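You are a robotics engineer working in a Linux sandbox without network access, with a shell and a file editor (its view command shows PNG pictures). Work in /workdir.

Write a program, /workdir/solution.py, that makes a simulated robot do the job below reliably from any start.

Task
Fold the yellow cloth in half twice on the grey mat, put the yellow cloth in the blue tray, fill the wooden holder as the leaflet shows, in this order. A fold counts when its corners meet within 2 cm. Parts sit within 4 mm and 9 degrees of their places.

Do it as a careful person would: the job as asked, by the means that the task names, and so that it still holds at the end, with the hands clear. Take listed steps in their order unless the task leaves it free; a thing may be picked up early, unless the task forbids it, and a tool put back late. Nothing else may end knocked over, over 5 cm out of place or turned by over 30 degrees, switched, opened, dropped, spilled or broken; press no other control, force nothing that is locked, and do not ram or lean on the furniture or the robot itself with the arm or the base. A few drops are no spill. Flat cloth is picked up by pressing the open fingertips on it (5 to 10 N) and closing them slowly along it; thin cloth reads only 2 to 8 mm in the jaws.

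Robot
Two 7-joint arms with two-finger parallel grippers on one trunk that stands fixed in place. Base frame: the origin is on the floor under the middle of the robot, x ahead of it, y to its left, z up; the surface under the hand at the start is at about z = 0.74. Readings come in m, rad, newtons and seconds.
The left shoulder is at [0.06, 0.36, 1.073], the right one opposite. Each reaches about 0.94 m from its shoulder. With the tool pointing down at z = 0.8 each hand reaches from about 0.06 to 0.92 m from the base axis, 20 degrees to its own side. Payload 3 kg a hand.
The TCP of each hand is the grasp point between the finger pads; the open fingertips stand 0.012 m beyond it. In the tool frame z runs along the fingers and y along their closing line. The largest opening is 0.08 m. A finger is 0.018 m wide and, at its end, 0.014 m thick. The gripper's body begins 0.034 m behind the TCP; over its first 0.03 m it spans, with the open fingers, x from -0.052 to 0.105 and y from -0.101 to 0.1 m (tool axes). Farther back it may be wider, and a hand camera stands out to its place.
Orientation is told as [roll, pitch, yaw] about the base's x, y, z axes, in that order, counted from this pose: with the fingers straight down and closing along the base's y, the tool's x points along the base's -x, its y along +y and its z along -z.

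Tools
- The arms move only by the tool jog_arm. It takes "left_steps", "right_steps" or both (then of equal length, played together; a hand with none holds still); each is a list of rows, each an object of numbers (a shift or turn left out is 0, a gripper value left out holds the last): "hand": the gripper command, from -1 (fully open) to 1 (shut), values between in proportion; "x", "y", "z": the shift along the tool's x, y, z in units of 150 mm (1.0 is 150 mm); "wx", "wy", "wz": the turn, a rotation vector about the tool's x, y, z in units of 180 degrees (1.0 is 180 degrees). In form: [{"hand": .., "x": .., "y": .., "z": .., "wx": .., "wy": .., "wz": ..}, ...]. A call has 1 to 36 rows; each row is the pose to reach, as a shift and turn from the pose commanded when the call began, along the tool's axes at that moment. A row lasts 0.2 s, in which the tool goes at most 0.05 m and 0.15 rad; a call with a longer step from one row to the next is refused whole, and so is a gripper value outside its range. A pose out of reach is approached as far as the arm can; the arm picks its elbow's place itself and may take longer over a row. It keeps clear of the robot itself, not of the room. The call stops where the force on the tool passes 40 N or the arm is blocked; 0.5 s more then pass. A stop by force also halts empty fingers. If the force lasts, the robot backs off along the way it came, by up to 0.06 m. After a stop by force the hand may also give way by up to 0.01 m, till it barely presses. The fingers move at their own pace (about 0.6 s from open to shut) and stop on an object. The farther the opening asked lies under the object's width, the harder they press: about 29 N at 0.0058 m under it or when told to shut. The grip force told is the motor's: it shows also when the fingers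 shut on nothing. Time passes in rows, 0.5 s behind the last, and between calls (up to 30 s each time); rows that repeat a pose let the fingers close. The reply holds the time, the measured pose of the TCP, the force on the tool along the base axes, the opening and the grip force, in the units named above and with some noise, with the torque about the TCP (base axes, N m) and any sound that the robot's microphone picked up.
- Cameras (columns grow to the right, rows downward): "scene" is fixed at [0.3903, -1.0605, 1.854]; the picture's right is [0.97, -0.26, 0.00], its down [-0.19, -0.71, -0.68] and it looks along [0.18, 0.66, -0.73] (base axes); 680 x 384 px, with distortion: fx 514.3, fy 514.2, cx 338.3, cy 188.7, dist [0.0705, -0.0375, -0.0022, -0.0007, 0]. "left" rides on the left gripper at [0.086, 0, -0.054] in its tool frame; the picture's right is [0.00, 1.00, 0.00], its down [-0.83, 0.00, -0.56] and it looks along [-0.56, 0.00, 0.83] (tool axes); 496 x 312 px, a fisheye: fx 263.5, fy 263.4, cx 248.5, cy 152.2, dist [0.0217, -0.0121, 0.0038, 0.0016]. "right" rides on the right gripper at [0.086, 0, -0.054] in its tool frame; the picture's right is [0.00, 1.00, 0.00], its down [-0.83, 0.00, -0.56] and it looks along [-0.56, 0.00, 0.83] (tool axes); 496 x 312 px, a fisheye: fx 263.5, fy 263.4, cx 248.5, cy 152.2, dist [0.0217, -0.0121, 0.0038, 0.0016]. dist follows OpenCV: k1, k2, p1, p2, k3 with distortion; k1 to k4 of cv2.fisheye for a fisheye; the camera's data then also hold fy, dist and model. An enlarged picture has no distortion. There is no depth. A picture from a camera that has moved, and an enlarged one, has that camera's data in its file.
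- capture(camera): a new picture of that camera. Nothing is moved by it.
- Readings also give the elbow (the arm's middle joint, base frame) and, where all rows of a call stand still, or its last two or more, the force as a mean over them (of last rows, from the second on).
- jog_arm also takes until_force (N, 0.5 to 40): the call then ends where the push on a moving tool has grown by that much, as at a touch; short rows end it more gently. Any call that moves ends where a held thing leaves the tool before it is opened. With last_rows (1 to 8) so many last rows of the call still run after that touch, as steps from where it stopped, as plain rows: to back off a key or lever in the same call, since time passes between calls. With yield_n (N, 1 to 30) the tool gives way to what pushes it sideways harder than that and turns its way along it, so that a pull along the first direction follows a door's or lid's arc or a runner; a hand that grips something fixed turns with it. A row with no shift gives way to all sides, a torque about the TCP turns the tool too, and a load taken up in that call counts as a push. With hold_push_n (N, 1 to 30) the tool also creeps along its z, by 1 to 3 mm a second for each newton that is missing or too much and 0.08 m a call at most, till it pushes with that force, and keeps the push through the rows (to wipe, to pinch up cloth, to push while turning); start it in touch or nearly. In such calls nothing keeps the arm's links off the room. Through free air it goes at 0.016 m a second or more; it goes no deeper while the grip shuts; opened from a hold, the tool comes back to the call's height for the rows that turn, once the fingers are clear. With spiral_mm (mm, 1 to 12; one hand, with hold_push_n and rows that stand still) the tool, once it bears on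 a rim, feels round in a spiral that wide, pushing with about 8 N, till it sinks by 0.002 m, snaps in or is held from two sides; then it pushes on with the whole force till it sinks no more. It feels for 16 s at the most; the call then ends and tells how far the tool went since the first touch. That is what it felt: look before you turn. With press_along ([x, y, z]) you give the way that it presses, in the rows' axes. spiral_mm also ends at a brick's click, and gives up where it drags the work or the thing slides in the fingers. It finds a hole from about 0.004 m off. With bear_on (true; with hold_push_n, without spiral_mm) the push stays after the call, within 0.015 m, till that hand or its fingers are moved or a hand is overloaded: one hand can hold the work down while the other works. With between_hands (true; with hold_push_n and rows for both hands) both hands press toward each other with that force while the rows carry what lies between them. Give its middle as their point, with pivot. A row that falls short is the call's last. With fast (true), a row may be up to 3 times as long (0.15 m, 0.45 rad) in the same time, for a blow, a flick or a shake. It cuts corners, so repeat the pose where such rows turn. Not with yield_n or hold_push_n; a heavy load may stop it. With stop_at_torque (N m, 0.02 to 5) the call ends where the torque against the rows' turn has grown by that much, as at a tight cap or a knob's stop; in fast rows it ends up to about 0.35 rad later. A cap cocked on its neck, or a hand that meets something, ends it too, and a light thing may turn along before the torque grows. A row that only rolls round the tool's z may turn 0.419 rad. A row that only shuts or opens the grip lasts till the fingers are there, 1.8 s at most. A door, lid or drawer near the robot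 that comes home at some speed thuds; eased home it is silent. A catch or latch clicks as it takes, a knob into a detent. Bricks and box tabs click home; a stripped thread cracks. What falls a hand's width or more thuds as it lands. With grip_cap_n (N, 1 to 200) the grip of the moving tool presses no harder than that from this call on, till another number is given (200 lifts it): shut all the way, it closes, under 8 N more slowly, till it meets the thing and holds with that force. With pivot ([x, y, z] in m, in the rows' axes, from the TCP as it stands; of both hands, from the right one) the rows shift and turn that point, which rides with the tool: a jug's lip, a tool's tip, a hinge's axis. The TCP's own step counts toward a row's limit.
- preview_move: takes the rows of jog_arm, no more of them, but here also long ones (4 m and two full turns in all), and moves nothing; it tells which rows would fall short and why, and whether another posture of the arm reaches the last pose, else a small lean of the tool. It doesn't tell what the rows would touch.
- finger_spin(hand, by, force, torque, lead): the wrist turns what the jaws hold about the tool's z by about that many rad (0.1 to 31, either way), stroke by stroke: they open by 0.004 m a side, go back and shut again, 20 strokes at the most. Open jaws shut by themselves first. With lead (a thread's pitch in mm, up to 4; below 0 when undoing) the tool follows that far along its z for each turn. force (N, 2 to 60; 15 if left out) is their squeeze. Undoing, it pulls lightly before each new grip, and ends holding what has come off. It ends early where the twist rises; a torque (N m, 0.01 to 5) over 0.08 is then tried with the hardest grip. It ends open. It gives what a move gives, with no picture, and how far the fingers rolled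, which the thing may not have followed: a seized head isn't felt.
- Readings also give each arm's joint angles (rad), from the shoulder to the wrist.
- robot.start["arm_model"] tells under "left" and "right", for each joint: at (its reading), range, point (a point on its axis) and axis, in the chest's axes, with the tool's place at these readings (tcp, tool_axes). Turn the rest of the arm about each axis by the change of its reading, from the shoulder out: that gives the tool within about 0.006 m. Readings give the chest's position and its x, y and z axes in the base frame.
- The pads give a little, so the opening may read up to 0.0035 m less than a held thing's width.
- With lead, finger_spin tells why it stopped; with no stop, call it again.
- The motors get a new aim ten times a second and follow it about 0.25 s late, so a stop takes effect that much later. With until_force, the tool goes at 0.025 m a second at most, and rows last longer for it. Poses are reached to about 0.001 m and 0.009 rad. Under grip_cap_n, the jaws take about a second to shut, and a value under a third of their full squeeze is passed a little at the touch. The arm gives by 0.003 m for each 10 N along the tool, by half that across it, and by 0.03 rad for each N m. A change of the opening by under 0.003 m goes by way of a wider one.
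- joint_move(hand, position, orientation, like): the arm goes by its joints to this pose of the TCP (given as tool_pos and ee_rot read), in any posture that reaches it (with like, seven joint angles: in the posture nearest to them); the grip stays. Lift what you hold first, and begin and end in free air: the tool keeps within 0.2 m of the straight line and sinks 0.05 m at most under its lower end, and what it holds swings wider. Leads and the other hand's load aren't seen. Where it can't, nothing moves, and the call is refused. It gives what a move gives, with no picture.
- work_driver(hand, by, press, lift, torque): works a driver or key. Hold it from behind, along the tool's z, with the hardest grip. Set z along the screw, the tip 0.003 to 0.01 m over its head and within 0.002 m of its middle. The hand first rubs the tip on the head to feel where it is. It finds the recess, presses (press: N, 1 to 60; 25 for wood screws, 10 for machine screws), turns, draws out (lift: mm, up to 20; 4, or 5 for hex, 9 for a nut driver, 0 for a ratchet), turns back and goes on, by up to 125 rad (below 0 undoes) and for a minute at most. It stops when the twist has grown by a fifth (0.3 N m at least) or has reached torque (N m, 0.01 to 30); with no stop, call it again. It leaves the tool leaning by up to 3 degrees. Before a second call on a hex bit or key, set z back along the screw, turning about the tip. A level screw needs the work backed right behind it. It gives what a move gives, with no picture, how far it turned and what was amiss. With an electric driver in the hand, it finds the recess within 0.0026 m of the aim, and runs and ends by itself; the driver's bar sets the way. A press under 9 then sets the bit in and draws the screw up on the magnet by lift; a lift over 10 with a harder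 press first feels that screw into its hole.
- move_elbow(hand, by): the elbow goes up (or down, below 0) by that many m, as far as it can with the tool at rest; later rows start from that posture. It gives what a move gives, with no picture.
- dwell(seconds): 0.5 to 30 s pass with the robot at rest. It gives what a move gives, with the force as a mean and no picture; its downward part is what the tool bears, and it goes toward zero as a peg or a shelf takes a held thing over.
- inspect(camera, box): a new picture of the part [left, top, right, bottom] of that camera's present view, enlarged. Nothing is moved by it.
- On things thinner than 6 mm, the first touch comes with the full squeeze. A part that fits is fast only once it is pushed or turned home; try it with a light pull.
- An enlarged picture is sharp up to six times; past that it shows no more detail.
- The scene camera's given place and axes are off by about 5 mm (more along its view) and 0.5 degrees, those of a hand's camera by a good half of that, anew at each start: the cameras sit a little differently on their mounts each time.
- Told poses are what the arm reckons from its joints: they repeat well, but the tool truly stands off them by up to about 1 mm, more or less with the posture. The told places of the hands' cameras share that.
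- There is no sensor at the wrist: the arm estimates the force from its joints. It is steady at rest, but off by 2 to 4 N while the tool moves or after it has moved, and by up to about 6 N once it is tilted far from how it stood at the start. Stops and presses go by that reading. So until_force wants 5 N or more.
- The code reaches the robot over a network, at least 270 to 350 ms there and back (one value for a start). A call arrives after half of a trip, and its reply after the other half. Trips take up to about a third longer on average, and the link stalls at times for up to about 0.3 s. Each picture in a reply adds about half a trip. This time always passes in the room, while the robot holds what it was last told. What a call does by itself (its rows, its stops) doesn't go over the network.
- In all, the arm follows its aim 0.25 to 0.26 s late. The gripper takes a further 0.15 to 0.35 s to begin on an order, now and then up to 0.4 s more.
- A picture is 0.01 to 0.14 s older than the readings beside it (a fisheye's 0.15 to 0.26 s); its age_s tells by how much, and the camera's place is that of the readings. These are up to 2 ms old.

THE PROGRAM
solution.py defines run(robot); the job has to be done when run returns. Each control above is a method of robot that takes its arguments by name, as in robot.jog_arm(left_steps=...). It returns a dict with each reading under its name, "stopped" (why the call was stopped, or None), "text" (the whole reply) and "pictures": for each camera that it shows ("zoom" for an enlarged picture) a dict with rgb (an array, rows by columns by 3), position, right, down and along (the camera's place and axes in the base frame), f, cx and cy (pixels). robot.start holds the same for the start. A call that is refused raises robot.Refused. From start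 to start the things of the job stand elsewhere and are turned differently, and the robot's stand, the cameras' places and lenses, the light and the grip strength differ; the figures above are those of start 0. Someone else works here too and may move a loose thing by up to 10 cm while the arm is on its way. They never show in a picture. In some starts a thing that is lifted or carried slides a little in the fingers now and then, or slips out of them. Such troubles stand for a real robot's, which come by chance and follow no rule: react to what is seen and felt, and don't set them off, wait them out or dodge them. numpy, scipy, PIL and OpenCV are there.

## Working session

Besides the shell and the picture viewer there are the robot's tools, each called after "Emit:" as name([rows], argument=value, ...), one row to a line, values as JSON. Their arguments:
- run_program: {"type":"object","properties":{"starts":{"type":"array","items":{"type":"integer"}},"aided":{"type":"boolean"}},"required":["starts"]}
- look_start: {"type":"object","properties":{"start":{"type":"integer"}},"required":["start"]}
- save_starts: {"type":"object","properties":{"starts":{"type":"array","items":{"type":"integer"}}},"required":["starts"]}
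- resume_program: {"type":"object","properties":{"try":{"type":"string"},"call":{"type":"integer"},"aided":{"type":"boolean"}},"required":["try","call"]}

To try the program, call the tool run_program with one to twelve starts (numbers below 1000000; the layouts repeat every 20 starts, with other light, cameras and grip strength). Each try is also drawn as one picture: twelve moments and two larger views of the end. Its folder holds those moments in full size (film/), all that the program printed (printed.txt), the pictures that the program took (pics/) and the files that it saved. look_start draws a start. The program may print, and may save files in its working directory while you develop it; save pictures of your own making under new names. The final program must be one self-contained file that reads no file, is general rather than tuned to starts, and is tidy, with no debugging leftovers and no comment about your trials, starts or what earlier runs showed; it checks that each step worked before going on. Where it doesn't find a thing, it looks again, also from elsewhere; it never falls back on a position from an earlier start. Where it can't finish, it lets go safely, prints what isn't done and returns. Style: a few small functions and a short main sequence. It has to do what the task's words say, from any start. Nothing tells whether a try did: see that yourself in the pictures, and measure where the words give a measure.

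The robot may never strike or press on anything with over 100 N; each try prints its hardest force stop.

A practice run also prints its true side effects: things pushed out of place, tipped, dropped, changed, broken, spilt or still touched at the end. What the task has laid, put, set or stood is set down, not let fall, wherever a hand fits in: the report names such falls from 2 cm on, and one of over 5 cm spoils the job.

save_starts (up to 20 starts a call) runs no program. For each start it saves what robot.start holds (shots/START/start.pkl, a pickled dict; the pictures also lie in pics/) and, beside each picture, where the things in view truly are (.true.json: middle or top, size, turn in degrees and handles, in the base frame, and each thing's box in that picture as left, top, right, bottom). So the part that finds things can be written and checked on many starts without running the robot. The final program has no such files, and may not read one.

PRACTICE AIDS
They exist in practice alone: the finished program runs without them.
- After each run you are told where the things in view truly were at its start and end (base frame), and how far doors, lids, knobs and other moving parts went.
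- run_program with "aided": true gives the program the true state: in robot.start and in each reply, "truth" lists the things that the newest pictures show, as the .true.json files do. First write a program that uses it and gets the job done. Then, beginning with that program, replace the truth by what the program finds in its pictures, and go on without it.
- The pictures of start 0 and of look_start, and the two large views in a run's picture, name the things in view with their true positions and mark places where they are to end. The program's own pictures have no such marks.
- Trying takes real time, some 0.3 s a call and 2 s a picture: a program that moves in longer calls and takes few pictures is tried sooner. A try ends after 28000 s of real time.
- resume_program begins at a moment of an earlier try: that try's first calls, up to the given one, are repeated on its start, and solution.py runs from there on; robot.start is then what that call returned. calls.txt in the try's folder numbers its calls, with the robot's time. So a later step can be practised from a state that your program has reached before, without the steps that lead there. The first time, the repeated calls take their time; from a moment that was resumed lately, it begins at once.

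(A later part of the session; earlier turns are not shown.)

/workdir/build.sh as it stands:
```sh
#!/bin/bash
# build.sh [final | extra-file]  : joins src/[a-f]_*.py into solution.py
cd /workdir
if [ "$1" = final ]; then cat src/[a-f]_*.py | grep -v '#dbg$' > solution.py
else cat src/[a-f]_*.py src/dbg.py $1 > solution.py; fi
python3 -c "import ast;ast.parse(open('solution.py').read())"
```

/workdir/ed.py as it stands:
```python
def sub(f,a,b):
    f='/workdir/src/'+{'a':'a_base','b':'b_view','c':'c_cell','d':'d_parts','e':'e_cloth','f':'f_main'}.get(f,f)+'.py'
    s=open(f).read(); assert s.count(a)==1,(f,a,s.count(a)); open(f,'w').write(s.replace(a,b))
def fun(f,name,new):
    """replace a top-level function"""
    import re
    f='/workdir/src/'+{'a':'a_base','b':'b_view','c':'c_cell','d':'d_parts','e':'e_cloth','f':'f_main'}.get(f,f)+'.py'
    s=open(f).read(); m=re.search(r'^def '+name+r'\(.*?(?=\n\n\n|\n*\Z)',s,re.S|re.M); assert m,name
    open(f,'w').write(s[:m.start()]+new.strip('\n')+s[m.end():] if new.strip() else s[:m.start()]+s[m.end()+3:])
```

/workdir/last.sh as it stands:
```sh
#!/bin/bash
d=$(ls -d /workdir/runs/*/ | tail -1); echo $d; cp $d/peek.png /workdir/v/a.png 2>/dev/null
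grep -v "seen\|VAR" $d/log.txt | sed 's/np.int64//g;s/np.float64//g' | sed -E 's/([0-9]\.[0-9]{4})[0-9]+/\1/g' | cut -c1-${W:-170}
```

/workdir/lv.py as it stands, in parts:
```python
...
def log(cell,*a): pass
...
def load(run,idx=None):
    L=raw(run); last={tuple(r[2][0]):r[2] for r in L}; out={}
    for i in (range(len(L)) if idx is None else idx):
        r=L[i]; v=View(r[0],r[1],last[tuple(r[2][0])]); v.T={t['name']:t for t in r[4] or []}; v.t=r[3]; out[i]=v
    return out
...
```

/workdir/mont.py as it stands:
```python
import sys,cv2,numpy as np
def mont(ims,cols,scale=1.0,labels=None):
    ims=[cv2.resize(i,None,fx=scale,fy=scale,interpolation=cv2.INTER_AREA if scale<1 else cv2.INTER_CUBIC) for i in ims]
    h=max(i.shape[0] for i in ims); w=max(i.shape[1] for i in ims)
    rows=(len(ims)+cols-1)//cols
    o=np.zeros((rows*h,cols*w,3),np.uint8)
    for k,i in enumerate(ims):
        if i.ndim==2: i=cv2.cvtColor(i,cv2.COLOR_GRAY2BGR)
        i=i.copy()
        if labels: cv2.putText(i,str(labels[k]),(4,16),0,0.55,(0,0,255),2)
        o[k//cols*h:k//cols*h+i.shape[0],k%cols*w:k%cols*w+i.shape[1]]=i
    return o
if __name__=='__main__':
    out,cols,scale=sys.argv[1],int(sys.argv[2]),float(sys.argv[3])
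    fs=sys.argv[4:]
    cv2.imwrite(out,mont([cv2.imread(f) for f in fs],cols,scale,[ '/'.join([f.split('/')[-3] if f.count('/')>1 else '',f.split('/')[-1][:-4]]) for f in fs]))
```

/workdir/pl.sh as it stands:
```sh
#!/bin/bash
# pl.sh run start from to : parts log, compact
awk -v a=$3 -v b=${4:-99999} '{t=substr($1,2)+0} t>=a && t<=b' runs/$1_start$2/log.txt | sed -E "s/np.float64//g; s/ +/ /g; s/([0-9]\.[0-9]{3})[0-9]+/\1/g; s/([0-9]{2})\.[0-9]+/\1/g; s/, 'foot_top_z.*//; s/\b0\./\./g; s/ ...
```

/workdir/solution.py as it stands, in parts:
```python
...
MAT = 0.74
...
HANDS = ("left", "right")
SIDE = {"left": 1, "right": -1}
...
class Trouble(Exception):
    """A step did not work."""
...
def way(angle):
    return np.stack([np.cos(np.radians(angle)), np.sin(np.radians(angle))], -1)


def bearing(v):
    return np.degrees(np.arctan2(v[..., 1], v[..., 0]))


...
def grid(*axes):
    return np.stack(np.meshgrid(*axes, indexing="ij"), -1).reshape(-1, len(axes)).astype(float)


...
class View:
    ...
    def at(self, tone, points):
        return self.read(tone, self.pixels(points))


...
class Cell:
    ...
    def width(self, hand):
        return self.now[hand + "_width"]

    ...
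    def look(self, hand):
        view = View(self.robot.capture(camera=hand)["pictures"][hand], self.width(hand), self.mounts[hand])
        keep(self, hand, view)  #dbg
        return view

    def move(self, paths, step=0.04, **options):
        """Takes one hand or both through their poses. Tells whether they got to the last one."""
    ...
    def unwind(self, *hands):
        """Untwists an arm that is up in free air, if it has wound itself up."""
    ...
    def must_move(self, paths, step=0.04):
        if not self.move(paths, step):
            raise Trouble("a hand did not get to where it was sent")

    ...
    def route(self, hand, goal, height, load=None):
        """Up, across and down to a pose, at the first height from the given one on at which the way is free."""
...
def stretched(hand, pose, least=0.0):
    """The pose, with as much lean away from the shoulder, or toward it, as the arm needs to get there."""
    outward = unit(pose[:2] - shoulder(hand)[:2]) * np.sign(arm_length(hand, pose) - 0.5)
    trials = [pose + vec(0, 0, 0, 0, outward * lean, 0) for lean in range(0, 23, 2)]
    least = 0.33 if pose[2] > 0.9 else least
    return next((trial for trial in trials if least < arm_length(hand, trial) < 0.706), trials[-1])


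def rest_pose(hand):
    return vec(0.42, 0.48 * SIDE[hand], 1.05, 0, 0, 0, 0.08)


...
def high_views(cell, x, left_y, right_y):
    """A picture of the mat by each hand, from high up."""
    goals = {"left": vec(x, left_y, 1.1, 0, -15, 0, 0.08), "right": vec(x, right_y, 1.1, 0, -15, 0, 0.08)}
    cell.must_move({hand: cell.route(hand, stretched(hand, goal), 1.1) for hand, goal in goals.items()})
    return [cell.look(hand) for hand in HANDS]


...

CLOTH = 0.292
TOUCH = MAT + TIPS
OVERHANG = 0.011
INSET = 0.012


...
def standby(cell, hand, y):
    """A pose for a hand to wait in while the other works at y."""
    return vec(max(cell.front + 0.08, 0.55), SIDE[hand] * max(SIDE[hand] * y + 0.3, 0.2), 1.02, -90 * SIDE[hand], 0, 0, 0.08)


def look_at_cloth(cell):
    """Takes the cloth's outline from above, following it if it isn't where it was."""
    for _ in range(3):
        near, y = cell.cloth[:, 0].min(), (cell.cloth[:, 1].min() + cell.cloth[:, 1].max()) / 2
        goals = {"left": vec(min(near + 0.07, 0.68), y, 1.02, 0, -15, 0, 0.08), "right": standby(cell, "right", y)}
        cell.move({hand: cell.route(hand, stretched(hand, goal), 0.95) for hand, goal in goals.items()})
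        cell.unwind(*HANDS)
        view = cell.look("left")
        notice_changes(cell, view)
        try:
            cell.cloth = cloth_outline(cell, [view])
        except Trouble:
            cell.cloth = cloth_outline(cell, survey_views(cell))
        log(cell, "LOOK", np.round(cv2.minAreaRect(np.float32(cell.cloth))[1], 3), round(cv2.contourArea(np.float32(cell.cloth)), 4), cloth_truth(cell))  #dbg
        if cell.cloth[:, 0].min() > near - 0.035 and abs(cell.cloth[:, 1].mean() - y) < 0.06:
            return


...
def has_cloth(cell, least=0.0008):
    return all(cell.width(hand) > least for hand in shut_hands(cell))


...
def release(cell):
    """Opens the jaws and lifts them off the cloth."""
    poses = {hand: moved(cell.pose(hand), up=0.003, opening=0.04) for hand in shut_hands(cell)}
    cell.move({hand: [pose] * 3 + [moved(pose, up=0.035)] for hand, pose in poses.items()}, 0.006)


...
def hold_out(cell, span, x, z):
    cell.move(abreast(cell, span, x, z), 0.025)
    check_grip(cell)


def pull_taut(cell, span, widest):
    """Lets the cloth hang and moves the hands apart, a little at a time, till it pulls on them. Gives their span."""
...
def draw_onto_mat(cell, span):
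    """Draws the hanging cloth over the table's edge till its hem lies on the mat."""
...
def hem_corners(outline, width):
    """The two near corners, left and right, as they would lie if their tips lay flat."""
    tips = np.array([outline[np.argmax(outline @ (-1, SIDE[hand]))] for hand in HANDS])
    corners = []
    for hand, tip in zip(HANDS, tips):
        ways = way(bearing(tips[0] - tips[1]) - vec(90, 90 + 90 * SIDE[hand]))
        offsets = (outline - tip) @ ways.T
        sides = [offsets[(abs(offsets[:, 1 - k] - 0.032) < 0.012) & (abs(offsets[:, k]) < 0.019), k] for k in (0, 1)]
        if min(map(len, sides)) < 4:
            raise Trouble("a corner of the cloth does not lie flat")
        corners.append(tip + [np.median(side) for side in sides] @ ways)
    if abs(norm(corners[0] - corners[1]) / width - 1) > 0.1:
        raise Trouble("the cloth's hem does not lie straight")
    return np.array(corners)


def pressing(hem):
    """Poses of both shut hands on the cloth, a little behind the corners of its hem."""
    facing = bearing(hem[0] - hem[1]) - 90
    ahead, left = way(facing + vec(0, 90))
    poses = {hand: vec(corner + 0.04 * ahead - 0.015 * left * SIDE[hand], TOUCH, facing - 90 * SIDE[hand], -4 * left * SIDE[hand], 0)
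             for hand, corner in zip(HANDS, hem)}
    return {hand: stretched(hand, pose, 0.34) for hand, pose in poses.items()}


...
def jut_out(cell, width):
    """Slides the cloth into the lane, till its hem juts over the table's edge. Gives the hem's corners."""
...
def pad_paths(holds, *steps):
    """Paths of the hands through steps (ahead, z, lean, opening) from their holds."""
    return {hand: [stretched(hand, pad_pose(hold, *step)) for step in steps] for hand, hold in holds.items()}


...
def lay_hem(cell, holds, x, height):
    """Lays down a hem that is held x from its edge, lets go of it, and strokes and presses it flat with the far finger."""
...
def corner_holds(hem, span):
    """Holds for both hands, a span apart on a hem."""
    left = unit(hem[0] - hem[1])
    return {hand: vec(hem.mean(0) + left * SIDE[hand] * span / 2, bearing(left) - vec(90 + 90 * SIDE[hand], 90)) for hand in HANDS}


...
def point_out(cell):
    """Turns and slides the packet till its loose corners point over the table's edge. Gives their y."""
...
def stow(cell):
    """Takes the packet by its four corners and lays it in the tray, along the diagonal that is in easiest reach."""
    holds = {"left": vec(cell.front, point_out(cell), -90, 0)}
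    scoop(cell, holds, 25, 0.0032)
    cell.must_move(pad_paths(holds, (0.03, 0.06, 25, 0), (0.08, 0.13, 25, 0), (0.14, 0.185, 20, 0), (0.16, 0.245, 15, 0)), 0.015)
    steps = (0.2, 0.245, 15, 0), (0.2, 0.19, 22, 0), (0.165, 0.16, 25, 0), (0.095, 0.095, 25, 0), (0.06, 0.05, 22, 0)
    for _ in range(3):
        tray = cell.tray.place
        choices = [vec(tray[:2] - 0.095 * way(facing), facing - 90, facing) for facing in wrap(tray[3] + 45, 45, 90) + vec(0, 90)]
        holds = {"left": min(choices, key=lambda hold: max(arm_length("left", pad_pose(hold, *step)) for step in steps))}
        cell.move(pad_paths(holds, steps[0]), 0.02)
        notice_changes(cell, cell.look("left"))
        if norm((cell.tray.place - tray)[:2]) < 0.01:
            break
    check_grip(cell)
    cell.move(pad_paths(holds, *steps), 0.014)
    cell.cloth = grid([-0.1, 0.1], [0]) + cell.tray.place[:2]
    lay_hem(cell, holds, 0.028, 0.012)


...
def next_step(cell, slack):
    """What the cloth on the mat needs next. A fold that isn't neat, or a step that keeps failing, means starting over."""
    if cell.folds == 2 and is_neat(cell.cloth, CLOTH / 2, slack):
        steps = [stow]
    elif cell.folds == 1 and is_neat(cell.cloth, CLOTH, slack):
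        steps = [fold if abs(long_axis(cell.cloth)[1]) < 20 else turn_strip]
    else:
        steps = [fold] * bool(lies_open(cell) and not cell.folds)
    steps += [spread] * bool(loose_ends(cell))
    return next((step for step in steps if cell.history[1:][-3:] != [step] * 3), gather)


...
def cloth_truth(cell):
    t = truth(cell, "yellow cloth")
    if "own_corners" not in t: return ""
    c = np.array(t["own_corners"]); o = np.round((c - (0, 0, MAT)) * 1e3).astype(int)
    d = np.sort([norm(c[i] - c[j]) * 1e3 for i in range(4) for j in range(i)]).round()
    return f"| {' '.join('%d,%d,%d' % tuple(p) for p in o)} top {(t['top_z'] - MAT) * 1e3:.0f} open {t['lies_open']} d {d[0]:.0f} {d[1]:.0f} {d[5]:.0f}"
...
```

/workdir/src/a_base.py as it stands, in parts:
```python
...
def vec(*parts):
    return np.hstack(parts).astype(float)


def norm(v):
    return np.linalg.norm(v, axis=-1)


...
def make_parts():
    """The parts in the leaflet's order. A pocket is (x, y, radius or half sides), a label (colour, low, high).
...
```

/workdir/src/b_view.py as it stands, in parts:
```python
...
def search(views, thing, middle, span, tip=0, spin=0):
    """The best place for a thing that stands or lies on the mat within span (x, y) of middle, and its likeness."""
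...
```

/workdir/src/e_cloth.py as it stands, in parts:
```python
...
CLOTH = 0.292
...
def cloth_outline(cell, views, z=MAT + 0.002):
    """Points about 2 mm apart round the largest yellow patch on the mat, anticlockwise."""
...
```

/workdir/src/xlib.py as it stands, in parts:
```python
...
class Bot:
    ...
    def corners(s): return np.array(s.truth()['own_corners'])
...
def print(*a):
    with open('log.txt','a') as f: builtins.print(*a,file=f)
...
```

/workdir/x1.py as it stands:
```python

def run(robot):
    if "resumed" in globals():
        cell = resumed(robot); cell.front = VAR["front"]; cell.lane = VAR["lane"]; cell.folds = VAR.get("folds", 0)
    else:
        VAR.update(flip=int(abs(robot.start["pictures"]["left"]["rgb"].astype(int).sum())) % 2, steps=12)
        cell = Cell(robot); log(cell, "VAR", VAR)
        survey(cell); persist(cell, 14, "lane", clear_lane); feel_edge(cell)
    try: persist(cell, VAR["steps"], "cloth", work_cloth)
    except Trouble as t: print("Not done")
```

Emit:
resume_program(try="043_start2248", call=133, aided=true)

```text
start 2248: the program ran to its end; ended at 286 s after 20 calls; force stops 0; side effects: wiping cloth is still touched; picture: runs/045_start2248/film.png
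truly, at the start (base frame, m): yellow cloth middle [0.729, 0.059, 0.759], its own corners [[0.727, 0.076, 0.741], [0.78, 0.031, 0.741], [0.643, -0.009, 0.741], [0.636, 0.174, 0.742]], 32% lying open; grey mat top [0.88, -0.005, 0.74], turned -90.0 degrees; cloth tray top [0.856, 0.309, 0.744], turned -110.0 degrees; finger cot jar middle [0.745, -0.555, 0.769], turned 74.0 degrees; cleaner bottle middle [0.795, -0.193, 0.79], turned -109.0 degrees; oil bottle middle [0.703, -0.25, 0.787], turned -80.0 degrees; dusting brush middle [0.63, -0.351, 0.787], turned -70.0 degrees; deburring stone middle [0.635, -0.225, 0.777], turned -59.0 degrees; blue tray middle [0.856, 0.309, 0.754], turned -110.0 degrees; wooden holder middle [0.805, -0.335, 0.754], turned -90.0 degrees
truly, at the end (base frame, m): yellow cloth middle [0.668, 0.043, 0.743], its own corners [[0.814, 0.185, 0.749], [0.81, -0.059, 0.747], [0.528, -0.102, 0.742], [0.532, 0.175, 0.774]], 92% lying open; grey mat top [0.88, -0.005, 0.74], turned -90.0 degrees; cloth tray top [0.856, 0.309, 0.744], turned -110.0 degrees; finger cot jar middle [0.745, -0.555, 0.769], turned 74.0 degrees; cleaner bottle middle [0.663, -0.436, 0.79], turned -108.0 degrees; oil bottle middle [0.679, -0.287, 0.787], turned -80.0 degrees; dusting brush middle [0.63, -0.351, 0.787], turned -70.0 degrees; deburring stone middle [0.594, -0.277, 0.777], turned -91.0 degrees; blue tray middle [0.856, 0.309, 0.754], turned -110.0 degrees; wooden holder middle [0.805, -0.335, 0.754], turned -90.0 degrees
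```

```bash
cd /workdir; ./last.sh | cut -c1-100
```

```text
/workdir/runs/045_start2248/
[266 v0] (-0.009, -0.022, 18, 0.08) [-9. 13. -5.] 0.0796
[270 v1] (-0.005, 0, 18, 0.08) [-5. 13.  8.] 0.0796
[272 v2] (-0.004, 0.008, 18, 0.08) [-2. 11. 19.] 0.0796
[275 v3] (-0.001, 0.016, 18, 0.06) [ 1.  7. 29.] 0.0595
[277 v4] (0.005, 0.025, 18, 0.04) [ 8.  2. 37.] 0.0395
[280 v5] (0.005, 0.025, 18, 0.02) [ 9. -2. 38.] 0.0195
[283 v6] (0.005, 0.025, 18, 0.01) [ 7. -2. 37.] 0.0091
[285 v7] (0.005, 0.025, 18, 0) [ 2. -1. 34.] 0.0016
```

View /workdir/v/a.png

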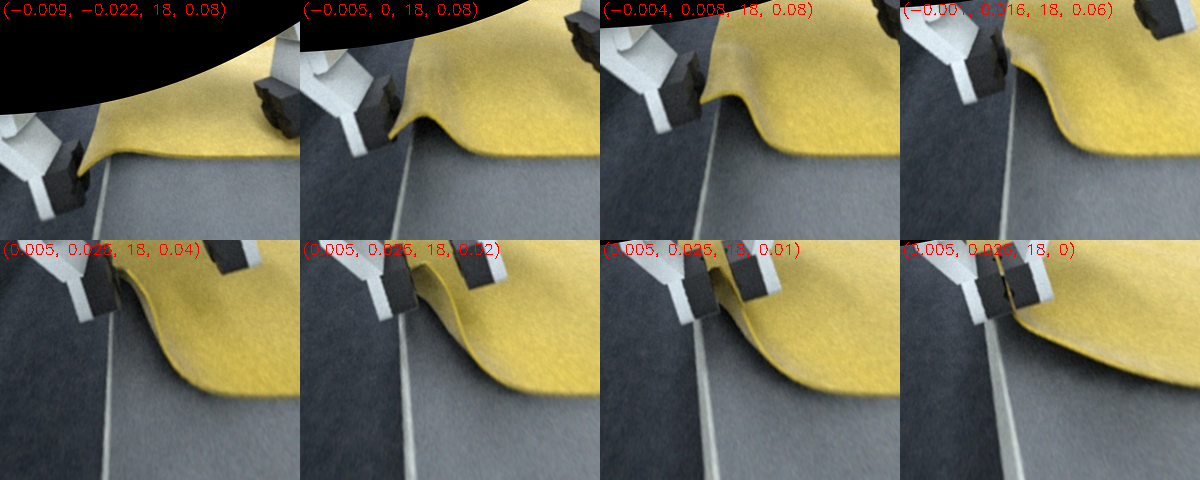

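```bash
cd /workdir; cat > t33.py <<'E'
from lv import *
import re
class K: pass
cell=K(); cell.parts=make_parts(); cell.parts[0].place=vec(.5,-.9,.8,0,0,0)
def C(l):
    m=re.search(r'\| (.*?) top',l); return np.array([[int(x) for x in p.split(',')] for p in m[1].split()],float)
for d in sorted(glob.glob(f'runs/{sys.argv[1]}_*')):
    L=open(f'{d}/log.txt').readlines(); vi=lambda l:int(l.split(']')[0].split('v')[1])
    e=[l for l in L if 'edge felt' in l][0].split(); cell.front=(float(e[-2])+float(e[-1]))
    for k in [i for i,l in enumerate(L) if '] laid' in l]:
        H=np.array(re.search(r'laid \[(.*?)\]',L[k])[1].split(),float).reshape(-1,2)*1e3
        if len(H)<2 or norm(H[0]-H[1])<200: continue
        j=max(i for i in range(k) if '] slid' in L[i]); a=vi(L[j]); V=list(load(d[5:],[a-1,a]).values()); O=cloth_outline(cell,V); lane=(V[0].tcp[1]+V[1].tcp[1])/2
        D=CLOTH-(V[0].tcp[1]-V[1].tcp[1]+.03); b=[]
        for s in (1,-1):
            b.append(np.ptp(O[(abs(O[:,0]-cell.front-.06)<.055)&(s*(O[:,1]-lane)>.1),1]))
        c=C(L[k]); o=np.argsort(c[:,2]); bo=sorted(o[:2],key=lambda j:-c[j,1]); t=sorted(o[2:],key=lambda j:-c[j,1]); f=C(L[k+2]); E=f[t]-f[bo]
        print(d[-4:],'D %3.0f bulge %3.0f %3.0f'%(D*1e3,*np.array(b)*1e3),'top mid rel hands %4.0f  bottom mid rel hands %4.0f | end shift %4.0f twist %4.0f  x %4.0f'%(c[t,1].mean()-H[:,1].mean(),c[bo,1].mean()-H[:,1].mean(),E[:,1].mean(),(E[0,0]-E[1,0])/2,E[:,0].mean()))
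E
python3 t33.py '04[23]'
```

```text
Traceback (most recent call last):
  File "/workdir/t33.py", line 17, in <module>
    c=C(L[k]); o=np.argsort(c[:,2]); bo=sorted(o[:2],key=lambda j:-c[j,1]); t=sorted(o[2:],key=lambda j:-c[j,1]); f=C(L[k+2]); E=f[t]-f[bo]
                                                                                                                    ~^^^^^^^^
  File "/workdir/t33.py", line 6, in C
    m=re.search(r'\| (.*?) top',l); return np.array([[int(x) for x in p.split(',')] for p in m[1].split()],float)
                                                                                             ~^^^
TypeError: 'NoneType' object is not subscriptable
```

```bash
cd /workdir && sed -i "s/f=C(L\[k+2\])/f=C([l for l in L[k+2:] if '| ' in l][0])/" t33.py && python3 t33.py '04[23]'
```

```text
2200 D  -2 bulge   5   2 top mid rel hands   -4  bottom mid rel hands    2 | end shift   -4 twist    2  x   -1
2204 D   1 bulge   0   5 top mid rel hands    4  bottom mid rel hands    2 | end shift    2 twist   -0  x    4
2207 D  28 bulge   3  15 top mid rel hands  -16  bottom mid rel hands    1 | end shift  -10 twist   -8  x    2
2212 D  17 bulge   3  11 top mid rel hands   -8  bottom mid rel hands    2 | end shift   -8 twist  -10  x    2
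2213 D   6 bulge   6   3 top mid rel hands   -4  bottom mid rel hands   -1 | end shift   -4 twist    6  x    8
2214 D   5 bulge   1  11 top mid rel hands   -2  bottom mid rel hands    0 | end shift    0 twist   -2  x    6
2215 D  -3 bulge   1   3 top mid rel hands    4  bottom mid rel hands    0 | end shift    1 twist   -4  x    6
2216 D   6 bulge   3   5 top mid rel hands   -2  bottom mid rel hands   -3 | end shift    4 twist    0  x    2
2217 D   8 bulge   2  11 top mid rel hands   -4  bottom mid rel hands    0 | end shift   -2 twist   -3  x    4
2218 D   4 bulge   1   6 top mid rel hands    0  bottom mid rel hands    2 | end shift   -2 twist   -6  x   -4
2219 D   4 bulge   3   2 top mid rel hands   -2  bottom mid rel hands    2 | end shift   -6 twist    7  x    6
2230 D   2 bulge   3   8 top mid rel hands   -1  bottom mid rel hands   -0 | end shift    2 twist    0  x    1
2240 D  -2 bulge   3   3 top mid rel hands   -2  bottom mid rel hands    1 | end shift   -4 twist    0  x   -1
2240 D   0 bulge   3   3 top mid rel hands    5  bottom mid rel hands   -1 | end shift    1 twist    9  x    5
2241 D  15 bulge   1  11 top mid rel hands   -6  bottom mid rel hands   -0 | end shift   -5 twist   -4  x   -1
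2242 D   5 bulge   6   5 top mid rel hands   -4  bottom mid rel hands    2 | end shift  -10 twist   -2  x    9
2243 D   3 bulge   1   6 top mid rel hands    3  bottom mid rel hands   -1 | end shift    3 twist   -2  x    4
2245 D   1 bulge   1   8 top mid rel hands    2  bottom mid rel hands    0 | end shift    1 twist   -2  x    1
2246 D   8 bulge   1  29 top mid rel hands   -6  bottom mid rel hands    1 | end shift   -8 twist   -4  x   -2
2247 D  25 bulge   3  15 top mid rel hands  -16  bottom mid rel hands    0 | end shift   -7 twist  -12  x    6
2248 D   8 bulge   0  14 top mid rel hands   -2  bottom mid rel hands    0 | end shift   -4 twist    8  x   -0
2249 D  14 bulge   2  14 top mid rel hands   -6  bottom mid rel hands   -1 | end shift   -6 twist   -6  x   -2
2251 D   3 bulge   3   9 top mid rel hands   -2  bottom mid rel hands   -2 | end shift   -4 twist    8  x    4
2252 D  18 bulge   1  11 top mid rel hands  -10  bottom mid rel hands   -0 | end shift  -10 twist  -11  x   -4
2253 D  10 bulge   0  12 top mid rel hands   -4  bottom mid rel hands   -1 | end shift    1 twist   -1  x    1
```

```bash
cd /workdir && W=170 ./pl.sh 043 2249 55 260 | grep -v "LOOK\|seen" | cut -c1-150; grep -c "plan" runs/04[23]*/log.txt | awk -F: '{s+=$2} END{print s}'; grep -h "TROUBLE" runs/04[23]*/log.txt | cut -d' ' -f3- | sort | uniq -c
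```

```text
[62 v9] plan oil 8.02 [45. 0 .078] [ .624 -.522 .787 0 0 0 ] [ .578 -.155 .818 45. 0 0 .036 ] [ .624 -.522 .818 45. 0 0 0 ]
[76 v10] gripped .014 [-.000 .000 .000 -.023 .202 .040 -.036 ] {centre: [.577, -.155, .787], yaw: -97, tilt: 0
[78 v10] STOP stopped in row 9 (right hand): the held thing left the tool; the commanded pose is now the measured one
[78 v10] TROUBLE the oil slipped
[91 v10] edge felt .524 .005
[106 v12] plan oil 8.02 [45. 0 .078] [ .629 -.542 .787 0 0 0 ] [ .583 -.197 .818 45. 0 0 .036 ] [ .629 -.542 .818 45. 0 0 0 ]
[119 v13] gripped .015 [ .000 .000 .000 -.022 .040 -.202 -.036 ] {centre: [.582, -.198, .787], yaw: -93, tilt: 1
[122 v13] STOP stopped in row 8 (right hand): the held thing left the tool; the commanded pose is now the measured one
[122 v13] TROUBLE the oil slipped
[160 v21] plan oil 13 [180. -68. .08] [ .639 -.182 .787 0 0 270. ] [ .670 -.168 .756 198 -20 -6.987 .045 ] [ .639 -.182 .82 90. -. -68. 0 ]
[176 v22] gripped .014 [ .000 -.000 -.000 .172 .093 .076 -.045 ] {centre: [.639, -.18, .754], yaw: -72, tilt: 90
[184 v23] in hand [.000 .010 5.860] .09 .18 width .014 true [ .000 -.000 .000] 1
[188 v23] set down [ .001 -.000 .000 -.084 .012 -.069 0 ] {centre: [.64, -.182, .787], yaw: 159, tilt: 0
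[206 v25] plan oil 8.02 [45. 0 .078] [ .629 -.542 .787 0 0 0 ] [ .639 -.181 .818 45. 0 0 .036 ] [ .629 -.542 .818 45. 0 0 0 ]
[219 v26] gripped .015 [ .000 -.001 -. .033 .445 .121 -.036 ] {centre: [.639, -.182, .787], yaw: 159, tilt: 1
[223 v26] STOP stopped in row 14 (right hand): the held thing left the tool; the commanded pose is now the measured one
[223 v26] TROUBLE the oil slipped
[240 v28] plan oil 8.14 [105. 0 .078] [ .629 -.542 .787 0 0 0 ] [ .634 -.278 .818 105. 0 0 .036 ] [ .629 -.542 .818 105. 0 0 0 ]
[255 v29] gripped .014 [-.000 -.000 -.000 .194 .135 .155 -.036 ] {centre: [.633, -.279, .787], yaw: 162, tilt: 1
[259 v30] in hand [-.000 .000 .589] .46 .49 width .015 true [ .001 -.002 -.000] 0
132
      3 TROUBLE a corner of the cloth does not lie flat
      6 TROUBLE a hand did not get to where it was sent
      1 TROUBLE the cloth does not show
      4 TROUBLE the cloth is not in the fingers
      6 TROUBLE the cloth's hem does not lie straight
      3 TROUBLE the finger cot jar slipped
      4 TROUBLE the fingers did not get all of the hem
      4 TROUBLE the oil bottle slipped
      1 TROUBLE the pinch missed the cloth
```

```bash
cd /workdir && cat > /tmp/e.py <<'E'
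from ed import *
sub('e','CLOTH = 0.292\n','CLOTH = 0.292\nSTRIP = 0.148\n')
sub('e','INSET = 0.012\n','')
fun('c','park','''
def travel(cell, goals, height):
    """Takes hands to poses in free air and untwists the arms, also on the way if need be. Tells whether they got there."""
    for _ in range(2):
        arrived = cell.move({hand: cell.route(hand, stretched(hand, goal), height) for hand, goal in goals.items()})
        cell.unwind(*goals)
        if arrived:
            break
    return arrived


def park(cell, *hands):
    if not travel(cell, {hand: vec(0.42, 0.48 * SIDE[hand], 1.05, 0, 0, 0, 0.08) for hand in hands}, 1.05):
        raise Trouble("a hand did not get out of the way")
''')
fun('c','rest_pose','')
sub('c','''    goals = {"left": vec(x, left_y, 1.1, 0, -15, 0, 0.08), "right": vec(x, right_y, 1.1, 0, -15, 0, 0.08)}
    cell.must_move({hand: cell.route(hand, stretched(hand, goal), 1.1) for hand, goal in goals.items()})
''','''    travel(cell, {hand: vec(x, y, 1.1, 0, -15, 0, 0.08) for hand, y in zip(HANDS, (left_y, right_y))}, 1.1)
''')
sub('e','''        goals = {"left": vec(min(near + 0.07, 0.68), y, 1.02, 0, -15, 0, 0.08), "right": standby(cell, "right", y)}
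        cell.move({hand: cell.route(hand, stretched(hand, goal), 0.95) for hand, goal in goals.items()})
        cell.unwind(*HANDS)
''','''        travel(cell, {"left": vec(min(near + 0.07, 0.68), y, 1.02, 0, -15, 0, 0.08), "right": standby(cell, "right", y)}, 0.95)
''')
sub('e','''    if abs(norm(corners[0] - corners[1]) / width - 1) > 0.1:''','''    if abs(norm(corners[0] - corners[1]) - width) > 0.018 + 0.04 * width:''')
fun('e','pressing','''
def pressing(hem):
    """Poses of both shut hands on the cloth, a little behind the corners of its hem."""
    facing, half = bearing(hem[0] - hem[1]) - 90, max(norm(hem[0] - hem[1]) / 2 - 0.015, 0.054)
    ahead, left = way(facing + vec(0, 90))
    return {hand: stretched(hand, vec(hem.mean(0) + 0.04 * ahead + half * left * side, TOUCH, facing - 90 * side, -4 * left * side, 0), 0.34)
            for hand, side in SIDE.items()}
''')
fun('e','scoop','''
def reach_over_edge(cell, holds, lean):
    """Brings the open hands above these holds at the table's edge."""
    cell.must_move({hand: cell.route(hand, above, MAT) + [above]
                    for hand, (above,) in pad_paths(holds, (-0.017, 0.03, lean, 0.08)).items()}, 0.025)


def hem_tip(cell, hand, y):
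    """The x up to which the hem juts over the table's edge at about this y."""
    spots = grid(cell.front - np.arange(0, 0.02, 0.0005), y + np.linspace(-0.009, 0.009, 7), [MAT])
    return spots[cell.look(hand).at("yellow", spots) > 0.6, 0].min(initial=cell.front)


def scoop(cell, holds, lean, push, thickness):
    """Takes a hem that juts out to the holds: the near pad rises against it and lifts it, the far one shuts on that."""
    cell.must_move(pad_paths(holds, (-0.017, -0.02, lean, 0.08)), 0.025)
    log(cell, "joints", [cell.now[hand + "_joint angles"][4:6] for hand in holds], [round(h[0] - cell.front, 4) for h in holds.values()], cloth_truth(cell))  #dbg
    cell.must_move(pad_paths(holds, (-0.001, -0.02, lean, 0.08), (push, -0.001, lean, 0.08), (push + 0.001, 0.006, lean, 0.07),
                             (push + 0.0105, 0.022, lean, 0.02), *[(push + 0.0105, 0.022, lean, 0)] * 3), 0.0025)
    cell.look(next(iter(holds))); log(cell, "SCOOP", [cell.width(hand) for hand in holds], cloth_truth(cell))  #dbg
    if not has_cloth(cell, thickness):
        cell.move(pad_paths(holds, (0.056, 0.012, lean, 0)), 0.008)
        release(cell)
        raise Trouble("the fingers did not get all of the hem")
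''')
fun('e','fold','''
def curl_offset(cell, hem):
    """How far to the left of its true middle the hem's middle shows, where one side of the cloth is curled."""
    bulges = [np.ptp(vec(corner[1], cell.cloth[(abs(cell.cloth - corner - (0.07, 0)) < (0.055, 0.045)).all(1), 1])) for corner in hem]
    return np.clip((bulges[1] - bulges[0]) / 0.006, -1, 1) * max(0, CLOTH - 0.003 - norm(hem[0] - hem[1])) / 2


def fold_over(cell, span, width, height, shift):
    """Draws the hanging cloth onto the mat anew and lays the held hem on the other, its corners shifted by this much."""
    draw_onto_mat(cell, span)
    hem = hem_corners(cell.cloth, width) + shift
    cell.cloth, cell.folds = np.vstack([hem, hem + (CLOTH / 2, 0)]), cell.folds + 1
    holds = corner_holds(hem, span)
    cell.must_move(pad_paths(holds, (0.16, 0.12, 0, 0), (0.12, 0.1, 8, 0), (0.06, 0.055, 15, 0)), 0.015)
    lay_hem(cell, holds, 0.017, height)


def fold_once(cell):
    """Takes the open cloth's near corners and folds it in half."""
    hem = jut_out(cell, CLOTH)
    span, offset = min(CLOTH, norm(hem[0] - hem[1])) - 0.024, curl_offset(cell, hem)
    holds = corner_holds(hem, span)
    reach_over_edge(cell, holds, 18)
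    for hand, hold in holds.items():
        hold[0] = min(hem_tip(cell, hand, hold[1]), cell.front - 0.0075)
    scoop(cell, holds, 18, 0.005, 0.0009)
    fold_over(cell, pull_taut(cell, span, min(span + 0.02, CLOTH - 0.016)), CLOTH, 0.004, (0, offset))


def fold_again(cell):
    """Takes the near end of the once folded cloth and folds it in half."""
    hem = jut_out(cell, STRIP) - [(0, 0.003), (0, 0)]
    span = np.clip(norm(hem[0] - hem[1]) - 0.024, 0.11, 0.124)
    holds = corner_holds(hem, span)
    reach_over_edge(cell, holds, 18)
    scoop(cell, holds, 18, 0.0085, 0.0018)
    hold_out(cell, span + 0.006, 0.15, 1.08)
    bulge = [(0, 0), (0.006, 0)]  # the first fold stands up in a loop, so its end looks nearer than it is
    fold_over(cell, span + 0.006, STRIP, 0.008, bulge)
''')
sub('e','''    holds = {"left": vec(cell.front, point_out(cell), -90, 0)}
    scoop(cell, holds, 25, 0.0032)
    cell.must_move(pad_paths(holds, (0.03, 0.06, 25, 0), (0.08, 0.13, 25, 0), (0.14, 0.185, 20, 0), (0.16, 0.245, 15, 0)), 0.015)
''','''    holds = {"left": vec(cell.front - OVERHANG, point_out(cell), -90, 0)}
    reach_over_edge(cell, holds, 25)
    scoop(cell, holds, 25, 0.0085, 0.0032)
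    cell.must_move(pad_paths(holds, (0.04, 0.06, 25, 0), (0.09, 0.13, 25, 0), (0.15, 0.185, 20, 0), (0.17, 0.245, 15, 0)), 0.015)
''')
sub('e','steps = [fold if abs','steps = [fold_again if abs')
sub('e','steps = [fold] *','steps = [fold_once] *')
E
PYTHONPATH=. python3 /tmp/e.py && ./build.sh x1.py && python3 -m pyflakes solution.py 2>/dev/null | head; grep -n "rest_pose\|INSET" solution.py
```

```text
(no output)
```

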